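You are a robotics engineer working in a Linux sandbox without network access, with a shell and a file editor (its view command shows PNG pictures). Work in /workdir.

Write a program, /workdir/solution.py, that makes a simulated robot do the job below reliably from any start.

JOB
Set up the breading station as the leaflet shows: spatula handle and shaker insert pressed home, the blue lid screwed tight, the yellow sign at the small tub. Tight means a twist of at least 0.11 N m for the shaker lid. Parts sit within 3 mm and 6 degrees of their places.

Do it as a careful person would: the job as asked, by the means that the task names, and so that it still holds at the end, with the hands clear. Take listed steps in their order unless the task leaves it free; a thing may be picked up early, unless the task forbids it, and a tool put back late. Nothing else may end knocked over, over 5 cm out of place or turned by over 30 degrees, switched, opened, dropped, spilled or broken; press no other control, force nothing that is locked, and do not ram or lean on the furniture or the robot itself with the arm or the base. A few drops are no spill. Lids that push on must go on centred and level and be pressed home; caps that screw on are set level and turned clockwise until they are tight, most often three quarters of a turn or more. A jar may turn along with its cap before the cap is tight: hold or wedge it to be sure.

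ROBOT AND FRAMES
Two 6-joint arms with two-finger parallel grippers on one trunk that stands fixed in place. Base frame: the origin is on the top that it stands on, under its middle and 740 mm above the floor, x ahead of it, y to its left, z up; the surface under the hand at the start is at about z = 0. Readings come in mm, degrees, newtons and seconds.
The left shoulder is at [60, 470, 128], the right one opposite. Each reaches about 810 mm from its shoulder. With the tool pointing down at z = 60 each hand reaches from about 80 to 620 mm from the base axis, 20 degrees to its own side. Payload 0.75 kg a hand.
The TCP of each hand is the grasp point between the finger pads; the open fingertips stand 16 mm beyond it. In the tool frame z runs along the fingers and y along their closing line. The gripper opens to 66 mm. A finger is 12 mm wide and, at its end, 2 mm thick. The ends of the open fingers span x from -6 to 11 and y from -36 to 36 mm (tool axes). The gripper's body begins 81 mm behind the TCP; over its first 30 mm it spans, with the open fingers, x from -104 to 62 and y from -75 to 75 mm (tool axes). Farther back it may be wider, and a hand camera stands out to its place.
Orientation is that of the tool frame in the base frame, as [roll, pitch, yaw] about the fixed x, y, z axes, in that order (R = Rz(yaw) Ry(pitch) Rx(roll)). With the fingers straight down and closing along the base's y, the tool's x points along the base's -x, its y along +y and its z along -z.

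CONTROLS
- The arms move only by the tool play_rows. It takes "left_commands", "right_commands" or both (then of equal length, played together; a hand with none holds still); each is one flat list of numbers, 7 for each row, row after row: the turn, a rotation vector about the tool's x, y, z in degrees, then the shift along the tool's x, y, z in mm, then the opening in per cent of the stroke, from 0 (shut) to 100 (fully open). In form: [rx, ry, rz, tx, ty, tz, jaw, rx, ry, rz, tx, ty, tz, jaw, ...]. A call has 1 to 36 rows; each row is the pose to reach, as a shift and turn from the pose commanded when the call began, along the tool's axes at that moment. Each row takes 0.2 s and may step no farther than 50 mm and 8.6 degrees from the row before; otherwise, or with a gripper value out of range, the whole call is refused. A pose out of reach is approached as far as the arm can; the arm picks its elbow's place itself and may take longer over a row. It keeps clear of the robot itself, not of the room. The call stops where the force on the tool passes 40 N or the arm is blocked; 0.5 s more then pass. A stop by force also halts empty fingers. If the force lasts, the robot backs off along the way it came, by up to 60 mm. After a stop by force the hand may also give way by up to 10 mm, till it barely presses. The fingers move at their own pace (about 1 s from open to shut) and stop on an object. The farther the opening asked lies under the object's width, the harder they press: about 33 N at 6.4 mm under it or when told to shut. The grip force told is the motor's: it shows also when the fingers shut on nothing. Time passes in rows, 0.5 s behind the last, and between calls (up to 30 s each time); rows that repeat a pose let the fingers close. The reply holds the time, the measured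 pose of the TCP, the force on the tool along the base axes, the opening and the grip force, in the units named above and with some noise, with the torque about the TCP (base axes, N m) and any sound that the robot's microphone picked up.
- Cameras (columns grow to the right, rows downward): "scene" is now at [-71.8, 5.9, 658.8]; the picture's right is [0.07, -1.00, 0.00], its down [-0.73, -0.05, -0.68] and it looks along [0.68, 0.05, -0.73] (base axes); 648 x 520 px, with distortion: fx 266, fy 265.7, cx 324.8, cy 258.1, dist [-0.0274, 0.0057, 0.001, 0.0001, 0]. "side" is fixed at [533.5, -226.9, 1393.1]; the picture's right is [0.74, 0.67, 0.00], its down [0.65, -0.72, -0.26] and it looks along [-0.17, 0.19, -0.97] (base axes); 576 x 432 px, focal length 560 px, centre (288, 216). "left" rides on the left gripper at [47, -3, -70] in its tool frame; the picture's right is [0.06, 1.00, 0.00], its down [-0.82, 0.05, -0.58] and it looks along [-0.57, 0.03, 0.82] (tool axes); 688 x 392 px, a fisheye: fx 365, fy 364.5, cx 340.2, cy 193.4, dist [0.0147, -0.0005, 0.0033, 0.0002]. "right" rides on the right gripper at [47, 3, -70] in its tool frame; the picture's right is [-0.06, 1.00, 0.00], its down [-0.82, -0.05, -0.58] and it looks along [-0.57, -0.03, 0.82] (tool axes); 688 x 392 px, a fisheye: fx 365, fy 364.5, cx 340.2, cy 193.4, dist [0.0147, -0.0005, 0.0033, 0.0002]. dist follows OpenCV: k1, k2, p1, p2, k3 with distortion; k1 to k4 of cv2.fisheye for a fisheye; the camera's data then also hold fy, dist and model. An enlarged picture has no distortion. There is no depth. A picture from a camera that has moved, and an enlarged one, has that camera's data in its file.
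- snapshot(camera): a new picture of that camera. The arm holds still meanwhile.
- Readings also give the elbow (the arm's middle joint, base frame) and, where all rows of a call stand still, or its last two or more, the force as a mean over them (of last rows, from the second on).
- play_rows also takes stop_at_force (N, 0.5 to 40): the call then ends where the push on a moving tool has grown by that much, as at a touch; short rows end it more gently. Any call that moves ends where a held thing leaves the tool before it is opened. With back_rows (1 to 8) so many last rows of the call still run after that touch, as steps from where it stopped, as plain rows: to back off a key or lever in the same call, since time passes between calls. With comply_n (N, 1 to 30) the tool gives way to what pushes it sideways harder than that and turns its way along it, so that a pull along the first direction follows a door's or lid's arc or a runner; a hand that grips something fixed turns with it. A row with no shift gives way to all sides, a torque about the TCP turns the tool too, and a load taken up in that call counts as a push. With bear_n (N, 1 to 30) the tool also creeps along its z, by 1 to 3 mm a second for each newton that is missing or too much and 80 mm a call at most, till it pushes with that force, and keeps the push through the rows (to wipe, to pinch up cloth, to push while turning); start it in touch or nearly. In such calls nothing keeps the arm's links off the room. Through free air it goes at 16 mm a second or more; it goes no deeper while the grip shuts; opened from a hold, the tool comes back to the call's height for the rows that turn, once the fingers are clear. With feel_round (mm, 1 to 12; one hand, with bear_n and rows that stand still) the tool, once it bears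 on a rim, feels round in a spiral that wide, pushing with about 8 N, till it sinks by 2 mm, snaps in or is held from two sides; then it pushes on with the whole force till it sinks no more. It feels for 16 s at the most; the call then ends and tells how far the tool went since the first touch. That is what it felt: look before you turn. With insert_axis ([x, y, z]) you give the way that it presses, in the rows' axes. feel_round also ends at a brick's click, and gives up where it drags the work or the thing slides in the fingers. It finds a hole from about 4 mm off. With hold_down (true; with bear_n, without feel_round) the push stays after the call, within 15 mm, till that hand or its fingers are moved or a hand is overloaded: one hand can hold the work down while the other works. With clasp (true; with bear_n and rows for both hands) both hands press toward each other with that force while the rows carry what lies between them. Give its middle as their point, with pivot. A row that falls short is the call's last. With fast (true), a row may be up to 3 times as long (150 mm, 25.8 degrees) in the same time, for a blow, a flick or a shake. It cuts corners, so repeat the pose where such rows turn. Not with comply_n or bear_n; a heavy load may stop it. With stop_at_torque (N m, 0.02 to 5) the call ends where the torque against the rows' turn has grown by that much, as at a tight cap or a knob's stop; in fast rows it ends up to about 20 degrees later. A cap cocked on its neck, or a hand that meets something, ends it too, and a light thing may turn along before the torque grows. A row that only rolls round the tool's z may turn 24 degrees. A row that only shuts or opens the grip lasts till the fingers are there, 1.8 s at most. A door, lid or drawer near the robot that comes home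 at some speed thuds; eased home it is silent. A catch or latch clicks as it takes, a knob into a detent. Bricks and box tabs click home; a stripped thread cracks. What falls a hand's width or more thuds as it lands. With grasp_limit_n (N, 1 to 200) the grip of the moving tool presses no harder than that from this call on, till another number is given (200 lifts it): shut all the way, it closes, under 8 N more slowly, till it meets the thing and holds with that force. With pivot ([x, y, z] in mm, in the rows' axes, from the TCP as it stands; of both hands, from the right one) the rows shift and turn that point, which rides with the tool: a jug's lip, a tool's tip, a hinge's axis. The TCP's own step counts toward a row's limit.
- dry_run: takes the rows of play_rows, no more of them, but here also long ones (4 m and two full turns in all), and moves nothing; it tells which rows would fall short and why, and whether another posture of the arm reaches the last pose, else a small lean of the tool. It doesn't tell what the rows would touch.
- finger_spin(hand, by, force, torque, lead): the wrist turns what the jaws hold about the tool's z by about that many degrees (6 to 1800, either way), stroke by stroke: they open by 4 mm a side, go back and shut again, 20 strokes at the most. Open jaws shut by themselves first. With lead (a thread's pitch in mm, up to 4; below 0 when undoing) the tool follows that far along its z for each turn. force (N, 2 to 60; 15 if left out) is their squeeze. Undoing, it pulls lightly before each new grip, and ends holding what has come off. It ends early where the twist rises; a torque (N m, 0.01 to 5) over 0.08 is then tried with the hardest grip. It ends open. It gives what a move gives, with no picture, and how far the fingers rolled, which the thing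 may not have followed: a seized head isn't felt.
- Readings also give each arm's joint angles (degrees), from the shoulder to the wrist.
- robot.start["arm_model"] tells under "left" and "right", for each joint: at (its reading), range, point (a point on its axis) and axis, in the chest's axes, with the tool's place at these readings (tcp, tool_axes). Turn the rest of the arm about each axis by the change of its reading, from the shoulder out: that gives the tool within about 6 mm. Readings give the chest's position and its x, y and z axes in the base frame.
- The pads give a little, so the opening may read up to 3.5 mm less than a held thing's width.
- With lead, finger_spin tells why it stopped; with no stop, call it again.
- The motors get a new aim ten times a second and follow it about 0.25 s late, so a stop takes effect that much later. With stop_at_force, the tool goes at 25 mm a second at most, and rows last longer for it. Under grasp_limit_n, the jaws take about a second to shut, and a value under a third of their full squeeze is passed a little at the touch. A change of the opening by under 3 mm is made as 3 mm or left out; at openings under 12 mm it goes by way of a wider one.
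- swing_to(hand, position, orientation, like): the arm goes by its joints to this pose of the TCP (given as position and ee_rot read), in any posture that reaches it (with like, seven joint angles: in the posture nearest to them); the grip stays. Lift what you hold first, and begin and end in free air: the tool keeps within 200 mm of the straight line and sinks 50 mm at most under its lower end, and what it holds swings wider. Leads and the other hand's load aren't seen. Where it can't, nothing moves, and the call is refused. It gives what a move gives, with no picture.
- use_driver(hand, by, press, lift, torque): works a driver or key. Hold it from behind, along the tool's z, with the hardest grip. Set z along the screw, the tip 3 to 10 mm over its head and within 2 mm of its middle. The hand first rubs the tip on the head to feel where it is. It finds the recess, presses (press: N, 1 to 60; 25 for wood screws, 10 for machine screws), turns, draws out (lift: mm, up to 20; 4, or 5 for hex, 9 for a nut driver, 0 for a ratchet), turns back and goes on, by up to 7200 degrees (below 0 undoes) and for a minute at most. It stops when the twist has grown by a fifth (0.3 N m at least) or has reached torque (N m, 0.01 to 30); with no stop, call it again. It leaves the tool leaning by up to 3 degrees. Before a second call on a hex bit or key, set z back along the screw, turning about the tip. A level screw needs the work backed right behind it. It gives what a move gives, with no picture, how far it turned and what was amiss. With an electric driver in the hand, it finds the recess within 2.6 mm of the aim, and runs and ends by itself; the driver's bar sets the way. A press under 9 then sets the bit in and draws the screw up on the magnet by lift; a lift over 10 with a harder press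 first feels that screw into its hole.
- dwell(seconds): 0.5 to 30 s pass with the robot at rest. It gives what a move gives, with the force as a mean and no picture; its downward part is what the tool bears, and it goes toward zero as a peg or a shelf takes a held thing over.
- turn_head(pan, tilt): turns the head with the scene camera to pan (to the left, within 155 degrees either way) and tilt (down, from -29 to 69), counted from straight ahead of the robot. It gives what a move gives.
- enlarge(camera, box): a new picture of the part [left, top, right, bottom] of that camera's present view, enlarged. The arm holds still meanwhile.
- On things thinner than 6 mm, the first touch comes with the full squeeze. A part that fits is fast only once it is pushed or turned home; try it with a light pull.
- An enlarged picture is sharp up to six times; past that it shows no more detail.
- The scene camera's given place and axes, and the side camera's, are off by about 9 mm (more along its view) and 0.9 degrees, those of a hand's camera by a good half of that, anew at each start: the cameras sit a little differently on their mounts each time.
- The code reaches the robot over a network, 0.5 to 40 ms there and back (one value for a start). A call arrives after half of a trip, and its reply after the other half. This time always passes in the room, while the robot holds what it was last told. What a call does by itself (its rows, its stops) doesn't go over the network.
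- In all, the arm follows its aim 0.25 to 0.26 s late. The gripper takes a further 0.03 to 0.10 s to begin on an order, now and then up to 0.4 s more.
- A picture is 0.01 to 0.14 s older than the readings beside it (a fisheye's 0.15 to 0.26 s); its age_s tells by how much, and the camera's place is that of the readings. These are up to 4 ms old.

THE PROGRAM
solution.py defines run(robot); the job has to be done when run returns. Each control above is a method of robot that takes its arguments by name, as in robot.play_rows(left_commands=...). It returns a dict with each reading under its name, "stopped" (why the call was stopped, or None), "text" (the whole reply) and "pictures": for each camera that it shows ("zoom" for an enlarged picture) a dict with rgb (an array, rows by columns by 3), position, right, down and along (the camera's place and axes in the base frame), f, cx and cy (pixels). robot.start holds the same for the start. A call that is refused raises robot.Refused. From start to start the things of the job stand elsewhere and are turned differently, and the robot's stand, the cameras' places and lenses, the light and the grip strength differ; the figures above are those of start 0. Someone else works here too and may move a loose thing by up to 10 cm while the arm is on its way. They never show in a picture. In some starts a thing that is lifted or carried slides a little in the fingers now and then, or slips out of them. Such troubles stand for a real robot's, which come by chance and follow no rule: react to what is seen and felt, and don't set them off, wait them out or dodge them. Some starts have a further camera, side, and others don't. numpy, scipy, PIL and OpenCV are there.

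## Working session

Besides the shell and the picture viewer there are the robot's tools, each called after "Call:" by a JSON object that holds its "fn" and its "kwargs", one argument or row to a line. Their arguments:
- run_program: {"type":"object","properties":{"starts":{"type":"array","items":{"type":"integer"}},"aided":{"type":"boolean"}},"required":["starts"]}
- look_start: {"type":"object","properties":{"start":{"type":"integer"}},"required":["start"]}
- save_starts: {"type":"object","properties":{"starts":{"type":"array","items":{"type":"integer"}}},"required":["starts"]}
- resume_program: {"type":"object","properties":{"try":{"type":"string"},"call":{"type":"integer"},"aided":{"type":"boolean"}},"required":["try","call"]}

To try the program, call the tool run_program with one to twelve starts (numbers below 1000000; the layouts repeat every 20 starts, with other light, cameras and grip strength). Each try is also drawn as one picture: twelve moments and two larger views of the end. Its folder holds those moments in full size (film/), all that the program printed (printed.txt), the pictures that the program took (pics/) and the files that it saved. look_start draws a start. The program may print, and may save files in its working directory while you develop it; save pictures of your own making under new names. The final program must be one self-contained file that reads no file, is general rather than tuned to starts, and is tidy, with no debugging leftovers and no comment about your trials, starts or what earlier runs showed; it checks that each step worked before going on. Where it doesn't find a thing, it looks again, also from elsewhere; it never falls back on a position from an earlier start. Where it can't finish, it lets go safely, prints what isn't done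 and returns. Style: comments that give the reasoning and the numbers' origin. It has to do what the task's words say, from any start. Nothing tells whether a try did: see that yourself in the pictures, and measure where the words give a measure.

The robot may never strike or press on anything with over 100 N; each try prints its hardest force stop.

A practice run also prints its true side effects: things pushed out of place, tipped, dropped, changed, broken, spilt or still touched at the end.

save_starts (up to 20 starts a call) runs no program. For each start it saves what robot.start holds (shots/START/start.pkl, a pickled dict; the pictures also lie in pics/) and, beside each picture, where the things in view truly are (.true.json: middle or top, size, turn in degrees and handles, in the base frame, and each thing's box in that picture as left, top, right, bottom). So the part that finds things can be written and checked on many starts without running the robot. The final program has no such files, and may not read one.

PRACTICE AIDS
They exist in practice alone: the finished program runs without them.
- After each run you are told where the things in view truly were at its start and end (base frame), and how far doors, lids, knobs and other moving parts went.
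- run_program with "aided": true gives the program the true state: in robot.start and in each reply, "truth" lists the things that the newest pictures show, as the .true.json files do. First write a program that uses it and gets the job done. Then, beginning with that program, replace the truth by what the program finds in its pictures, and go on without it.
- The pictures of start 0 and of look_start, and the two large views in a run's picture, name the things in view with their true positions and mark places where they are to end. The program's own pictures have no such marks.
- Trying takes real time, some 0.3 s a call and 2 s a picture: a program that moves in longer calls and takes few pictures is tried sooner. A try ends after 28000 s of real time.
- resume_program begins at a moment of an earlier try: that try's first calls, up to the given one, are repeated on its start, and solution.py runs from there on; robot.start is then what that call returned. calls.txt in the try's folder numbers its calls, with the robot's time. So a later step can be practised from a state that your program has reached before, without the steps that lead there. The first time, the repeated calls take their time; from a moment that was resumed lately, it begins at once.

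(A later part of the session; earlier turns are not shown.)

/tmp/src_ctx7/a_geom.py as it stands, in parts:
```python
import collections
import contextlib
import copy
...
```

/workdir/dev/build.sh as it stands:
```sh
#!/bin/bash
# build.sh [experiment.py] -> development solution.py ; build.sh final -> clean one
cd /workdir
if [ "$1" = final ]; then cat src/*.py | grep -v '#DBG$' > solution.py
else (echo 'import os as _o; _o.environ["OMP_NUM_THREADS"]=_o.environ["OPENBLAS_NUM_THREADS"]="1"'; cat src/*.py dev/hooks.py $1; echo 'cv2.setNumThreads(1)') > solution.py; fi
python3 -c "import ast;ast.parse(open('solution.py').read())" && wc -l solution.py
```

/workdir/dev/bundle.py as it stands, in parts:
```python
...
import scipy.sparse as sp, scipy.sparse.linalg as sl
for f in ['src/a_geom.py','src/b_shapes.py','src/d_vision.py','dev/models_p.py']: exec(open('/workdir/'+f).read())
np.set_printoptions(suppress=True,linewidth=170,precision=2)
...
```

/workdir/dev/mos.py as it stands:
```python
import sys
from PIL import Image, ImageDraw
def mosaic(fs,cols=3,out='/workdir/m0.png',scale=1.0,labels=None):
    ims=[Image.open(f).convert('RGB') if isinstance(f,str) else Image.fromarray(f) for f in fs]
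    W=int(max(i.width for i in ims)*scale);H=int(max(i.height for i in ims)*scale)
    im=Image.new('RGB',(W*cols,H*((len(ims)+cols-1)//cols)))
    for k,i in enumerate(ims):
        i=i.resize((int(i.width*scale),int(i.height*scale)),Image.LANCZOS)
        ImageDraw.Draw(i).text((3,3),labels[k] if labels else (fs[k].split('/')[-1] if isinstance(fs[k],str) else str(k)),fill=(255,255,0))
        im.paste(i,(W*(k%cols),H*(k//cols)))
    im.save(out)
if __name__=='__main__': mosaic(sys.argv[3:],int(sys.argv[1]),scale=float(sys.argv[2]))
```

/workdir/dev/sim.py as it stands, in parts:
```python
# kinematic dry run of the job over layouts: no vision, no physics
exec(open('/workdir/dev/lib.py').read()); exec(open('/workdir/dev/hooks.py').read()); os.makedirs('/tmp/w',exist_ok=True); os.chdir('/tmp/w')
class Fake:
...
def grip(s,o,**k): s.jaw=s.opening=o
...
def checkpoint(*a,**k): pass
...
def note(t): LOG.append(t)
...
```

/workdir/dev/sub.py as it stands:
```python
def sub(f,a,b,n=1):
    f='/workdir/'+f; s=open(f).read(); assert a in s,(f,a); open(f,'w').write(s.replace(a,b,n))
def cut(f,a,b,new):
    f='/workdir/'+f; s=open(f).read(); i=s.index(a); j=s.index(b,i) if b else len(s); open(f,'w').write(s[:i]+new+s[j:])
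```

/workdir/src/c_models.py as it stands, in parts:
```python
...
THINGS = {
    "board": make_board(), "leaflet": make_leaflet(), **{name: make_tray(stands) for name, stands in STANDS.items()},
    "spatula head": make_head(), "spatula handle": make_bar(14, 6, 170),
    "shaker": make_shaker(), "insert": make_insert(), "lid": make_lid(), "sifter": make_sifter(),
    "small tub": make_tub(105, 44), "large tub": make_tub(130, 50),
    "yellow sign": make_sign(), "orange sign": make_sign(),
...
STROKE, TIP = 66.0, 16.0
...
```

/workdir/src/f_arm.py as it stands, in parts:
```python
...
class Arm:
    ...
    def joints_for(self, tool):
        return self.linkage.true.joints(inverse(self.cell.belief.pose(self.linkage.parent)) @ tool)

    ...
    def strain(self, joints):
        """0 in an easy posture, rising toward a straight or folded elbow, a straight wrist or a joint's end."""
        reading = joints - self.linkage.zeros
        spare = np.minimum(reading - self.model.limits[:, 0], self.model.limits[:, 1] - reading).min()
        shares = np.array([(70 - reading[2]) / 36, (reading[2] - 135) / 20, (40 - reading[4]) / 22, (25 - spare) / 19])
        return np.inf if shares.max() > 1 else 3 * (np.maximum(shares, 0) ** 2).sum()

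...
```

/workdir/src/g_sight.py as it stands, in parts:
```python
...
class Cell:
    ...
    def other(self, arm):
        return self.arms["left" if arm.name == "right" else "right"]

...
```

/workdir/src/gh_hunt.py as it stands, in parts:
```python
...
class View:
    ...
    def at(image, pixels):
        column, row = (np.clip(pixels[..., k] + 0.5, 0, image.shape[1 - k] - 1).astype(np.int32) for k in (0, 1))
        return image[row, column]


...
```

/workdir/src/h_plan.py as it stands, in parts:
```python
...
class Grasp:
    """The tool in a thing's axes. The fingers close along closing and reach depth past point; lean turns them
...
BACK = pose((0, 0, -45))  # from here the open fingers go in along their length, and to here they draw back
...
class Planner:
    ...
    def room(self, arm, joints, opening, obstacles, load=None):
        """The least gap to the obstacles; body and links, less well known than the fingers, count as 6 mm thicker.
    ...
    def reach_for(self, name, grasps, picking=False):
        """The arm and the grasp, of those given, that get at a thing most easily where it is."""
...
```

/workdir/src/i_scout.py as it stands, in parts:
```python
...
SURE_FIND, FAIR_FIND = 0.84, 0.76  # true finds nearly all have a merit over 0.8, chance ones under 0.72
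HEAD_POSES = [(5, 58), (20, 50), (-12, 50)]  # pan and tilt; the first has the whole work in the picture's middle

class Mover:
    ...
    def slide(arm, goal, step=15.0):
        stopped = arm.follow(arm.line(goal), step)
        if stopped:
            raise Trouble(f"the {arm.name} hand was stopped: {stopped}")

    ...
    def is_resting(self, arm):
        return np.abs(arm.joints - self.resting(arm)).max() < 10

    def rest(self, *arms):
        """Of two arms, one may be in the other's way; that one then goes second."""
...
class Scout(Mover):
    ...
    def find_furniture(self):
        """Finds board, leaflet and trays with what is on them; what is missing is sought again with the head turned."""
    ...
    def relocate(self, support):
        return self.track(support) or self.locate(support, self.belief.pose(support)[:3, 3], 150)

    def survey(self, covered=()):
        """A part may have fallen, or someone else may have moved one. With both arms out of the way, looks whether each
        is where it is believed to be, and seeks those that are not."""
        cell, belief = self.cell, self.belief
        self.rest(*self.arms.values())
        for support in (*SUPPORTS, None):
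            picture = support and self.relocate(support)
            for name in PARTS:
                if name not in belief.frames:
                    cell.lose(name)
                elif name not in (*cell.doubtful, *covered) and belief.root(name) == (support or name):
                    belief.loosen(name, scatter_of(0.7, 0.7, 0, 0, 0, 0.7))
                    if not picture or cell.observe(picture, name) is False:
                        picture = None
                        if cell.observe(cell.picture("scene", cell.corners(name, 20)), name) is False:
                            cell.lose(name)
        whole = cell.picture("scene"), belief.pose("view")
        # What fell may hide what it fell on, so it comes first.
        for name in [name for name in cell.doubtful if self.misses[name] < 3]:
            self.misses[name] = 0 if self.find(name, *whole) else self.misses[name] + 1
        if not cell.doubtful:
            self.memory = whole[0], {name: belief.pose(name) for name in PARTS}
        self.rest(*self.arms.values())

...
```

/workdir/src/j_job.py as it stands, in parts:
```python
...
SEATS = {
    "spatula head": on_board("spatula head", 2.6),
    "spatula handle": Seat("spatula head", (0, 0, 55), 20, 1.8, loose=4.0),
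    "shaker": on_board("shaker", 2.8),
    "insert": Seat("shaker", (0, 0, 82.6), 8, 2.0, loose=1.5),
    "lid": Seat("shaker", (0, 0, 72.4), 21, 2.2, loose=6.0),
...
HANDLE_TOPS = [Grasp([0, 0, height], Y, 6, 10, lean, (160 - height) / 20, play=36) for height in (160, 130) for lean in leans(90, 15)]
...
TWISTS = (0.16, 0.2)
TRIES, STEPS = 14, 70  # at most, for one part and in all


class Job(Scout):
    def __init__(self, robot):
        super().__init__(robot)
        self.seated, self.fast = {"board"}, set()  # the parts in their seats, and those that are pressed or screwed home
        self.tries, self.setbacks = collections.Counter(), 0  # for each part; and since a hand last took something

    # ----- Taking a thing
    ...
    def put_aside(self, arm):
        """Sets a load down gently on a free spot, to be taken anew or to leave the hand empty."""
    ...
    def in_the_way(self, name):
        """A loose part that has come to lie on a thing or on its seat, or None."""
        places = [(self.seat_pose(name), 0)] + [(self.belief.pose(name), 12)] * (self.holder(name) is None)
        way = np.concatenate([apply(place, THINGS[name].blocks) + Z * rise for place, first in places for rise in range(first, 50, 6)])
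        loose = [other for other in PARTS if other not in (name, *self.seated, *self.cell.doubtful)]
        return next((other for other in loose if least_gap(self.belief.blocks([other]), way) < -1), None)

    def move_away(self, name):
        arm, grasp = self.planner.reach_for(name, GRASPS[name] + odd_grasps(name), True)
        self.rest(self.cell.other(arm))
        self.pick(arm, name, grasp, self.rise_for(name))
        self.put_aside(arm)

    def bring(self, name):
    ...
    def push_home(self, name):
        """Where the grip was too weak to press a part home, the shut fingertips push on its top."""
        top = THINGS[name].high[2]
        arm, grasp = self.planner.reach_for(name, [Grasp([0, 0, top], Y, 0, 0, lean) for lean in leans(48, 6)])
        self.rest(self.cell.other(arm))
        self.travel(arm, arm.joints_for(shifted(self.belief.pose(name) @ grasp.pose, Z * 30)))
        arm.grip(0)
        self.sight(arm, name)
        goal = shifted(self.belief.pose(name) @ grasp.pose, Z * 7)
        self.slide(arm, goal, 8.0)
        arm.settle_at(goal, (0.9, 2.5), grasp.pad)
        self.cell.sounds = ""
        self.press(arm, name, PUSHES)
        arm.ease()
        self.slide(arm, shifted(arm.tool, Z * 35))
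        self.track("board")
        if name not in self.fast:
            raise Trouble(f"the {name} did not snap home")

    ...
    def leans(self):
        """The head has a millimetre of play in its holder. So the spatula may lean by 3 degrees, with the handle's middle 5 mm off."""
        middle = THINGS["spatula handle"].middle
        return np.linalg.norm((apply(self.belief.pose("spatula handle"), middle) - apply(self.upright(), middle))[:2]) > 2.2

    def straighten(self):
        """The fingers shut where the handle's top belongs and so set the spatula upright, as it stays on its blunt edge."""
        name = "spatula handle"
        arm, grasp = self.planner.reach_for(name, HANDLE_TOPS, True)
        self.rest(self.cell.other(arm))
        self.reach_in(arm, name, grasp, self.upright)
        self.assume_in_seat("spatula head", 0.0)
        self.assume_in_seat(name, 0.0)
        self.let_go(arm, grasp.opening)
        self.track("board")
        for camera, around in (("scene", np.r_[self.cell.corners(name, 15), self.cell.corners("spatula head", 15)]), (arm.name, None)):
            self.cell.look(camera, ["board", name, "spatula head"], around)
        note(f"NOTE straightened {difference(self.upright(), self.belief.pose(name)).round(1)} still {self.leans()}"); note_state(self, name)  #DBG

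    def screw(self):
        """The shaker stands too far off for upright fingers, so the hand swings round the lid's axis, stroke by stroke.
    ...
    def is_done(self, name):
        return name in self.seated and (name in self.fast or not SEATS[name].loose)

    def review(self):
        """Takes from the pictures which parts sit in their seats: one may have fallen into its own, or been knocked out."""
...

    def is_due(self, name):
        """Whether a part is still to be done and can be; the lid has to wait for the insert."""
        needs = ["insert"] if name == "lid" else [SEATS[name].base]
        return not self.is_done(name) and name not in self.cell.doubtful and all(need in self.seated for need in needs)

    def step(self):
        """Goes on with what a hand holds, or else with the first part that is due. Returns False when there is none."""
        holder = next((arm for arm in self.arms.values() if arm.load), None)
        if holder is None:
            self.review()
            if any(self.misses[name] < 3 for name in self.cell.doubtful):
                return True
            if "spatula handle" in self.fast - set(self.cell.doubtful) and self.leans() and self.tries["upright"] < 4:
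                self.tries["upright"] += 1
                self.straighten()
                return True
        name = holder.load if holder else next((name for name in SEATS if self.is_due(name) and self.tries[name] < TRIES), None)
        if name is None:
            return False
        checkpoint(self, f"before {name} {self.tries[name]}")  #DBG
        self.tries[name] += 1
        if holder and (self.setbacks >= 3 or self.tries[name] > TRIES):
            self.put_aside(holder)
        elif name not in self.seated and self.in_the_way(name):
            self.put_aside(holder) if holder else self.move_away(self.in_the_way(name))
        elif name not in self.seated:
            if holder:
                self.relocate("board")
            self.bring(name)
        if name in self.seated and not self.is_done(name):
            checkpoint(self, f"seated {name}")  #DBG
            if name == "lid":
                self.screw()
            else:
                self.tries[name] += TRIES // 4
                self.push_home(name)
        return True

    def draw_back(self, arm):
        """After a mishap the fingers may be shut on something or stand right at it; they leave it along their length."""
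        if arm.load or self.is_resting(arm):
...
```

```bash
cd /workdir; cp -r src /tmp/src_ctx9; cat dev/sub.py; cat dev/hooks.py | head -120; cat exp/e7.py; grep -n "attempt\|\.step\b\|\.work\b\|tries" dev/*.py exp/e[4-9].py | head -30
```

```text
def sub(f,a,b,n=1):
    f='/workdir/'+f; s=open(f).read(); assert a in s,(f,a); open(f,'w').write(s.replace(a,b,n))
def cut(f,a,b,new):
    f='/workdir/'+f; s=open(f).read(); i=s.index(a); j=s.index(b,i) if b else len(s); open(f,'w').write(s[:i]+new+s[j:])


# ---- development hooks (not in the final program)
import os as _os, time as _time, pickle as _pickle
class Dev:
    log = None; t0 = _time.process_time(); pending = None; count = 0; truth = {}; now = 0.0; save = True; keep = []
def note(text):
    if Dev.log is None: Dev.log = open('log.txt', 'w', buffering=1)
    Dev.log.write(f"{Dev.now:6.1f} {_time.process_time() - Dev.t0:5.1f} {text}\n")
def flush_picture():
    if Dev.pending is not None and Dev.save:
        name, im = Dev.pending
        _os.makedirs('over', exist_ok=True); cv2.imwrite(f'over/{name}.jpg', im[..., ::-1], [cv2.IMWRITE_JPEG_QUALITY, 88])
    Dev.pending = None
def note_picture(cell, camera, picture):
    flush_picture(); Dev.count += 1
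    if Dev.save: _os.makedirs('raw', exist_ok=True); cv2.imwrite(f'raw/{Dev.count:03d}_{camera}.jpg', picture.rgb[..., ::-1], [cv2.IMWRITE_JPEG_QUALITY, 96])
    Dev.pending = (f"{Dev.count:03d}_{camera}", np.ascontiguousarray(cv2.LUT(picture.rgb, (255 * (np.arange(256) / 255.) ** 0.7).astype(np.uint8))))
    note(f"   picture {Dev.count} {camera} f {picture.focal[0]:.0f}")
def note_match(cell, picture, name, found, place):
    if found is None or not found.count: note(f"      {name}: not in view"); return
    w = cell.belief.pose('view')[:3, :3]
    note(f"      {name}: q {found.quality:.2f} n {found.count} sur {found.surprise:.0f} step {(w @ found.step[:3]).round(1)} {(w @ found.step[3:]).round(1)}")
    px = found.outline.lay(moved(place, found.step))[0]
    for p, o, wt in zip(px, found.offsets, found.weight):
        colour = ((0, 255, 0) if abs(o) < 1 and wt > 0 else (255, 0, 255)) if found.quality >= GOOD_MATCH else (255, 0, 0)
        cv2.circle(Dev.pending[1], tuple(np.rint(p * 4).astype(int)), 3, colour, -1, cv2.LINE_AA, 2)
TRUE={'breading board':'board','small breading tub':'small tub','mayo sign':'yellow sign','large breading tub':'large tub','crumbs sign':'orange sign','crumb sifter':'sifter','spatula head':'spatula head','herb shaker':'shaker','spatula handle':'spatula handle','shaker insert':'insert','shaker lid':'lid','utensil tray':'utensil tray','tub tray':'tub tray','breading station leaflet':'leaflet'}
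class Logged:
    def __init__(s, robot):
        s.r = robot; s.start = robot.start; s.Refused = robot.Refused; s.calls = 0; s.file = open('calls.pkl', 'wb'); s.keep('start', {}, robot.start)
    def keep(s, name, k, r):
        Dev.now = r.get('time', Dev.now)
        for t in r.get('truth', []): Dev.truth[TRUE.get(t['name'])] = dict(t, when=Dev.now)
        _pickle.dump((name, k, {**r, 'pictures': {c: {a: b for a, b in d.items() if a != 'rgb'} for c, d in r.get('pictures', {}).items()}}), s.file); s.file.flush()
    def __getattr__(s, name):
        f = getattr(s.r, name)
        def g(**k):
            s.calls += 1
            r = f(**k); s.keep(name, k, r)
            if name not in ('snapshot', 'enlarge', 'dwell'):
                h = k.get('hand') or ('left' if 'left_commands' in k else 'right')
                usual = ('left_', 'right_', 'chest', 'head pan', 'time', 'truth')
                extra = [l for l in r['text'].split('\n') if l and not l.startswith(usual) and 'joints allow' not in l]
                note(f"         #{s.calls} {name} {h[0]} {len(k.get(h + '_commands', [])) // 7} { {a: (np.round(b, 2).tolist()) for a, b in k.items() if 'commands' not in a and a != 'hand'} or ''} F{r[h + '_force']} T{r[h + '_wrist_torque']} w{r[h + '_grip_width']} {r['stopped'] or ''} {' | '.join(extra)[:400]}")
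            return r
        return g
def note_state(job, name=None, arm=None):
    b = job.belief; o = []
    for a in job.arms.values():
        if arm in (None, a): o.append(f"{a.name} sd {np.sqrt(np.diag(b.scatter(a.name, 'board'))).round(1)} zeros {a.linkage.zeros.round(1)}")
    if name:
        base = SEATS[name].base if arm is None or arm.load == name or b.frames[name].parent == SEATS[name].base else arm.name
        o = [f"{name} vs {base} sd {np.sqrt(np.diag(b.scatter(name, base))).round(2)}"]
        if arm is not None and arm.load == name: o.append(f"slid {difference(inverse(arm.grasp.pose) , b.frames[name].local).round(1)}")
        t, tb = Dev.truth.get(name), Dev.truth.get('board')
        if t and tb:
            B = flat_pose(*tb['centre'][:2], 0, tb['yaw']) @ inverse(b.pose('board')); P = B @ b.pose(name)
            o.append(f"truth-est {(np.array(t['centre']) - apply(P, THINGS[name].middle)).round(1)} yaw {wrap(t['yaw'] - yaw_of(P), THINGS[name].period or 1e-3):.0f} tilt {t['tilt']}/{tilt_of(P):.0f} age {Dev.now - t['when']:.0f}")
    note('      STATE ' + '; '.join(o))
def note_found(job, name, q):
    b = job.belief; P = b.pose(name); t, tb = Dev.truth.get(name), Dev.truth.get('board'); o = ''
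    if t and tb:
        P2 = flat_pose(*tb['centre'][:2], 0, tb['yaw']) @ inverse(b.pose('board')) @ P
        o = f"truth-est {(np.array(t['centre']) - apply(P2, THINGS[name].middle)).round(1)} tilt {t['tilt']}"
    note(f"NOTE found {name} q {q:.2f} at {apply(P, THINGS[name].middle).round().astype(int)} tilt {tilt_of(P):.0f} {o}")
def _plain(x):
    return {k: v for k, v in vars(x).items() if isinstance(v, (np.ndarray, float, int, str, list, tuple, bool, type(None), np.floating, set, collections.Counter)) and k != 'memory'}
def checkpoint(job, label, **extra):
    b = job.belief
    state = dict(frames={n: (f.parent, f.local) for n, f in b.frames.items() if isinstance(f, Frame)}, slots=b.slots, cov=b.covariance, extra=extra, count=Dev.count, truth=Dev.truth,
                 lenses={n: vars(l) for n, l in job.cell.lenses.items()}, memory=(job.memory[0] and dict(vars(job.memory[0]), maps={}, slopes=None), job.memory[1]), job=_plain(job), doubtful=job.cell.doubtful,
                 arms={n: (_plain(a), _plain(a.linkage), _plain(a.linkage.true), _plain(a.model), _plain(a.grasp) if getattr(a, 'grasp', None) else None) for n, a in job.arms.items()})
    calls = job.cell.robot.calls
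    _pickle.dump(state, open(f"cp_{label.replace(' ', '_')}.pkl", 'wb'))
    note(f"=== CHECKPOINT {label} call {calls}")
def restore(robot, path):
    state = _pickle.load(open(path, 'rb'))
    first = _pickle.load(open('/workdir/shots/0/start.pkl', 'rb'))
    now = robot.start; robot.start = first; job = Job(robot); robot.start = now; b = job.belief
    b.slots, b.covariance = state['slots'], state['cov']
    for n, (p, l) in state['frames'].items(): b.frames[n] = Frame(p, l)
    for n, v in state['lenses'].items(): vars(job.cell.lenses[n]).update(v)
    vars(job).update(state['job']); job.cell.doubtful = list(state['doubtful']); job.seated = set(job.seated) | {'board'}
    if state.get('memory', [None])[0]:
        p = Picture.__new__(Picture); vars(p).update(state['memory'][0]); job.memory = p, state['memory'][1]
    for n, (a, l, t, m, g) in state['arms'].items():
        arm = job.arms[n]; vars(arm).update(a); vars(arm.linkage).update(l); vars(arm.linkage.true).update(t); vars(arm.model).update(m)
        if g: arm.grasp = copy.copy(GRASPS['lid'][0]); vars(arm.grasp).update(g)
    Dev.count, Dev.truth = state['count'], state['truth']
    return job, state['extra']
_run = run
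def run(robot):
    import traceback
    try:
        experiment(Logged(robot))
    except Exception:
        note(traceback.format_exc()); print(traceback.format_exc()[-600:])
    flush_picture(); print('cpu', round(_time.process_time() - Dev.t0), 'pictures', Dev.count)
def experiment(robot):
    _run(robot)
    if 'truth' in robot.start: robot.snapshot(camera='scene')
Dev.drops = {}
_follow = Arm.follow
def _dropping(self, stations, step=40.0, touching=False, **o):
    "practice only: lets the load go at a share of its way"
    if step == 30.0 and Dev.drops.get(self.load):
        name = self.load; f = Dev.drops[name].pop(0)
        if f is None: return _follow(self, stations, step, touching, **o)
        path = self.spaced([self.joints] + list(stations), step, 7.0); k = max(1, int(round(f * len(path))))
        if k > 3: _follow(self, path[:k - 3], 33.0)
        self.jaw = self.held_at + 6
        note(f"NOTE drop {name} {f:.2f} at {(self.tool_at(path[max(k - 2, 0)]) @ self.cell.belief.frames[name].local)[:3, 3].round().astype(int)}")
        self.play(self.spaced([self.command] + [self.command_for(p, self.heading) for p in path[max(k - 3, 0):k]], 45.0, 8.3))
        self.jaw = 0; self.play([self.command] * 2)
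        return "dropped"
    return _follow(self, stations, step, touching, **o)
Arm.follow = _dropping
def experiment(robot):
    rng = np.random.default_rng(int(abs(robot.start['left_position'][0] * 10 + robot.start['right_force'][0] * 1000 + robot.start['pictures']['scene']['f'] * 100)))
    for name in SEATS: Dev.drops[name] = [rng.uniform(0.1, 1.0)] if rng.uniform() < 0.7 else []
    _run(robot)
    if 'truth' in robot.start: robot.snapshot(camera='scene')
dev/bundle.py:44:        ms.append((n,m,moved(place,m.step)))
dev/fing.py:37:            M[k]=inverse(moved(inverse(C),m.step))
dev/hooks.py:23:    note(f"      {name}: q {found.quality:.2f} n {found.count} sur {found.surprise:.0f} step {(w @ found.step[:3]).round(1)} {(w @ found.step[3:]).round(1)}")
dev/hooks.py:24:    px = found.outline.lay(moved(place, found.step))[0]
dev/rescue_test.py:23:        try: job.step()
dev/sim.py:21:Job.leans=lambda s:s.tries["upright"]<1+("orange sign" in s.seated)
dev/sim.py:46:        try: job.step()
dev/t9.py:19:            if m.quality>.45: b.learn(H,S,m.information,m.evidence); ms.append((m,moved(place,m.step)))
exp/e8.py:2:    job = Job(robot); job.clear_view(); job.prepare(); job.attempt(job.step)
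exp/e8.py:5:        job.attempt(job.step)
```

```bash
cd /workdir; cat > /tmp/ed.py <<'EOF'
import sys; sys.path.insert(0,'/workdir/dev')
from sub import *
f='src/j_job.py'
sub(f,'''TRIES, STEPS = 14, 70  # at most, for one part and in all
''','''TRIES, MENDS, STEPS = 14, 4, 70  # at most: tries for one part, pushes on it or nudges upright, and steps in all
''')
sub(f,'''        self.tries, self.setbacks = collections.Counter(), 0  # for each part; and since a hand last took something
''','''        self.tries, self.pushes, self.straightenings = collections.Counter(), collections.Counter(), 0
        self.setbacks = 0  # mishaps since a hand last took something
        self.idle = False  # nothing is left that can be done
''')
sub(f,'''        top = THINGS[name].high[2]
        arm, grasp = self.planner.reach_for(name, [Grasp([0, 0, top]''','''        self.pushes[name] += 1
        top = THINGS[name].high[2]
        arm, grasp = self.planner.reach_for(name, [Grasp([0, 0, top]''')
sub(f,'''        name = "spatula handle"
        arm, grasp = self.planner.reach_for(name, HANDLE_TOPS, True)''','''        name = "spatula handle"
        self.straightenings += 1
        arm, grasp = self.planner.reach_for(name, HANDLE_TOPS, True)''')
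cut(f,'    def is_due(self, name):',None,'''    def is_due(self, name):
        """Whether a part is still to be done and can be; the lid has to wait for the insert."""
        if self.is_done(name) or name in self.cell.doubtful or self.tries[name] >= TRIES or self.pushes[name] >= MENDS:
            return False
        return ("insert" if name == "lid" else SEATS[name].base) in self.seated

    def step(self):
        """Goes on with what a hand holds, or else with the first part that is due."""
        holder = next((arm for arm in self.arms.values() if arm.load), None)
        if holder:
            self.go_on(holder.load, holder)
            return
        self.review()
        due = [name for name in SEATS if self.is_due(name)]
        if any(self.misses[name] < HUNTS for name in self.cell.doubtful):
            return
        if "spatula handle" in self.fast - set(self.cell.doubtful) and self.leans() and self.straightenings < MENDS:
            self.straighten()
        elif due:
            self.go_on(due[0], None)
        else:
            self.idle = True

    def go_on(self, name, holder):
        """Seats a part and makes it fast, or first clears the way for that."""
        checkpoint(self, f"before {name} {self.tries[name]}")  #DBG
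        self.tries[name] += 1
        blocker = name not in self.seated and self.in_the_way(name)
        if holder and (blocker or self.setbacks >= 3 or self.tries[name] > TRIES):
            self.put_aside(holder)
        elif blocker:
            self.move_away(blocker)
        elif name not in self.seated:
            if holder:
                self.relocate("board")
            self.bring(name)
        if name in self.seated and not self.is_done(name):
            checkpoint(self, f"seated {name}")  #DBG
            if name == "lid":
                self.screw()
            else:
                self.push_home(name)

    def draw_back(self, arm):
        """After a mishap the fingers may be shut on something or stand right at it; they leave it along their length."""
        if arm.load or self.is_resting(arm):
            return
        if arm.jaw == 0 and arm.opening > 0.5:
            arm.grip(min(arm.opening + 12, STROKE))
        obstacles, joints = self.planner.obstacles(arm=self.cell.other(arm)), arm.joints_for(arm.tool @ BACK)
        now, then = (self.planner.room(arm, posture, arm.opening, obstacles) for posture in (arm.joints, joints))
        if arm.strain(joints) < np.inf and then > min(now, 10) - 1:
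            self.slide(arm, arm.tool @ BACK)

    def attempt(self, action, *arguments):
        """Runs an action and returns whether it went well. After a mishap it tells of it and frees the hands."""
        try:
            action(*arguments)
            return True
        except (Trouble, np.linalg.LinAlgError) as trouble:
            note(f"TROUBLE {trouble}")  #DBG
            checkpoint(self, f"trouble {self.cell.robot.calls}")  #DBG
            print(trouble)
        self.setbacks += 1
        for arm in self.arms.values():
            with contextlib.suppress(Trouble):
                self.draw_back(arm)
        return False

    def prepare(self):
        self.find_furniture()
        for arm in self.arms.values():
            self.attempt(self.calibrate, arm)
            self.rest(arm)

    def work(self):
        for _ in range(STEPS):
            self.attempt(self.step)
            if self.idle:
                return
        for arm in self.arms.values():
            if arm.load:
                self.attempt(self.put_aside, arm)
        self.attempt(self.rest, *self.arms.values())

    def run(self):
        self.attempt(self.clear_view)
        if any(self.attempt(self.prepare) for _ in range(3)):
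            self.work()
        undone = [name for name in SEATS if not self.is_done(name) or name in self.cell.doubtful]
        print("Not done: " + ", ".join(undone) if undone else "The station is set up.")


def run(robot):
    Job(robot).run()
''')
f='src/i_scout.py'
sub(f,'''HEAD_POSES =''','''HUNTS = 3  # for one lost part, each wider than the last, before it is given up
HEAD_POSES =''')
sub(f,'if self.misses[name] < 3]','if self.misses[name] < HUNTS]')
f='src/a_geom.py'
sub(f,'''import collections
''','''"""Sets up the breading station in the leaflet's order.

The readings of the arms are some millimetres and degrees off, and the fits are tighter than that. So the program keeps
one belief (a Kalman filter) about all things, cameras and joint errors, and corrects it by laying the things' edges
over the pictures. Each part is taken, handed over if one arm cannot reach both of its places, lined up over its seat by
sight, lowered by feel and then looked at. Pressed fits have to snap, and the lid has to stop the wrist twice. After each
part, and after each mishap, the whole table is looked over, and what has been moved or has fallen is sought anew.
"""

import collections
''')
EOF
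python3 /tmp/ed.py; cat dev/sim.py; cat dev/rescue_test.py
```

```text
# kinematic dry run of the job over layouts: no vision, no physics
exec(open('/workdir/dev/lib.py').read()); exec(open('/workdir/dev/hooks.py').read()); os.makedirs('/tmp/w',exist_ok=True); os.chdir('/tmp/w')
class Fake:
    def __init__(s,st): s.start=st; s.Refused=KeyError; s.calls=0
ROWS=[0]; WORST=[]
def follow(self, stations, step=40.0, touching=False, **o):
    ROWS[0]+=len(self.spaced([self.joints]+list(stations),step,min(7.0,step/2)))+3
    bad=[j for j in stations if self.strain(j)==np.inf]
    if bad: WORST.append(f'strain {self.name} {bad[0].round()}')
    self.linkage.reading=stations[-1]-self.linkage.zeros; self.opening=self.jaw if self.jaw or not self.load else self.opening
Arm.follow=follow; Arm.settle_at=lambda *a,**k:None; Arm.ease=lambda s:None
def bear(s,*a,**k): s.cell.sounds='snap'
Arm.bear=bear
def grip(s,o,**k): s.jaw=s.opening=o
Arm.grip=grip
def close_on(s,arm,name,grasp,goal): arm.jaw=0; arm.opening=grasp.width-1
Job.screw=lambda s:s.fast.add("lid")
Job.close_on=close_on
Cell.look=lambda s,c,names,around=None:{n:True for n in names}
Scout.track=lambda s,n:True; Cell.lose=lambda s,n:None; Scout.survey=lambda s,**k:s.rest(*s.arms.values()); Cell.call=lambda *a,**k:{}
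Job.leans=lambda s:s.tries["upright"]<1+("orange sign" in s.seated)
def checkpoint(*a,**k): pass
def note_state(*a,**k): pass
LOG=[]
def note(t): LOG.append(t)
def show(arm,g,T):
    t=T@g.pose; return f"{arm.name[0]} w{g.width:.0f} z{apply(g.pose,g.pad)[2]:.0f} L{np.degrees(np.arccos(-t[2,2])):.0f}"
def setup(s,seed=0):
    job=Job(Fake(pickle.load(open(f'/workdir/shots/{s%20}/start.pkl','rb')))); b=job.belief
    tr=truth_of(s); tr.setdefault('leaflet',flat_pose(623,-33,0,-90))
    rnd=np.random.default_rng(s+100*seed)
    for n,T in tr.items(): b.put(n,Frame(None,T),np.eye(6)*.01)
    for t,ns in CARGO.items():
        for n in ns: b.hang(n,t)
    for a in job.arms.values(): a.linkage.zeros=rnd.normal(size=6)*[1,1,1,2.3,1.2,2.3]
    b.assume=lambda *a:None
    job.clear_view(); return job
if __name__=='__main__':
  for s in [int(a) for a in sys.argv[1:]]:
    job=setup(s); ROWS[0]=0; t=time.process_time(); LOG.clear(); WORST.clear(); out=[]
    for a in job.arms.values():
        try: job.calibrate(a); job.rest(a)
        except Trouble as e: out.append(f'CAL {e}')
    for n in SEATS:
        k=len(LOG)
        try: job.step()
        except Trouble as e:
            out.append(f'[{n}: {e}]')
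            if job.holder(n): job.belief.put(n,Frame(SEATS[n].base,SEATS[n].local),np.eye(6)); job.seated.add(n)
        pl=[l for l in LOG[k:] if 'plan' in l]
        if pl: out.append(n[-6:]+' '+'/'.join(l.split()[-1] if 'direct' in l else l.split()[-3] for l in pl)+'!'*sum('margin 8' in l for l in LOG[k:]))
    print(s,f'{time.process_time()-t:.0f}s rows {ROWS[0]}',' '.join(out),WORST[:3],flush=True)
# kinematic dry run of the rescue of dropped parts
exec(open('/workdir/dev/sim.py').read().split("if __name__")[0]); exec(open('/workdir/dev/drops.py').read())
def scene(c,place,seed=0):
    s=int(c['id'].split()[0]); job=setup(s,seed); b=job.belief; name=c['name']
    for n in SEATS:
        if n==name: break
        b.put(n,Frame(SEATS[n].base,SEATS[n].local),np.eye(6)*.01); job.seated.add(n); job.fast.add(n)
    b.put(name,Frame(None,place),np.eye(6)*.01)
    return job
if __name__=='__main__':
  for c in drop_cases():
    if len(sys.argv)>1 and not any(a in c['id'] for a in sys.argv[1:]): continue
    d=pickle.load(open(f"/workdir/dev/found/{c['id'].replace(' ','_')}.pkl",'rb')); name=c['name']
    if not d['ok']: continue
    st=pickle.load(open(f"{c['dir']}/cp_{c['cp']}.pkl",'rb')); job=scene(c,d['place']); b=job.belief
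    # same ground as in the drop
    for n in FURNITURE: b.frames[n].local=st['frames'][n][1]
    b.hang(name,job.cell.support_at(d['place'][:3,3]))
    for n in PARTS:
        if n!=name and n!=SEATS[name].base and least_gap(b.blocks([name]),b.blocks([n]))<-3: b.frames[n].local=shifted(b.frames[n].local,-Z*900)
    t=time.process_time(); LOG.clear(); WORST.clear(); out=[]
    for k in range(4):
        try: job.step()
        except Trouble as e: out.append(f'[{e}]')
        if name in job.seated: break
    pl=[l.split(': ')[1].replace(' picks ','/').replace(' places, direct','').replace('odd True','O').replace('odd False','S').replace('handover','H').replace(' after ','@') for l in LOG if 'plan' in l]
    print('OK  ' if name in job.seated else 'FAIL',c['id'],f't{tilt_of(d["place"]):.0f} {time.process_time()-t:.0f}s',' | '.join(pl[:6]),*out[:2],WORST[:1] or '',flush=True)
```

```bash
cd /workdir; sed -i 's/s.tries\["upright"\]/s.straightenings/' dev/sim.py; cat dev/lib.py | head -8; python3 dev/sim.py 0 17 2>&1 | cut -c1-250; dev/build.sh final; python3 -m pyflakes solution.py 2>&1 | head; grep -n "note(\|note_\|checkpoint\|DBG" solution.py | head; awk '{ if (length($0)>140) c++ } END { print c, "lines >140" }' solution.py; awk '{ if (length($0)>m) m=length($0) } END { print m }' solution.py
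```

```text
import os
os.environ['OMP_NUM_THREADS']=os.environ['OPENBLAS_NUM_THREADS']='1'
import pickle,sys,time,json,glob
for f in sorted(glob.glob('/workdir/src/*.py')): exec(compile(open(f).read(),f,'exec'))
sys.path.insert(0,'/workdir/dev')
from mos import mosaic
np.set_printoptions(suppress=True,linewidth=190,precision=2)
TRUE={'breading board':'board','small breading tub':'small tub','mayo sign':'yellow sign','large breading tub':'large tub','crumbs sign':'orange sign','crumb sifter':'sifter','spatula head':'spatula head','herb shaker':'shaker','spatula handle':'spatula handle','shaker insert':'insert','shaker lid':'lid','utensil tray':'utensil tray','tub tray':'tub tray','breading station leaflet':'leaflet'}
0 22s rows 1702 a head inf/3.7 handle 5.1/4.3 insert 0.3 lid 3.8 ll tub 1.7 ge tub 0.0 sifter 0.0! w sign 0.7 e sign 0.0 []
17 19s rows 1676 a head 0.3 handle 1.2 insert 0.0 lid 1.2 ll tub 0.1 ge tub 0.1 sifter 0.0 w sign 3.4 e sign 0.0 []
2625 solution.py
python3.13: No module named pyflakes
9 lines >140
168
```

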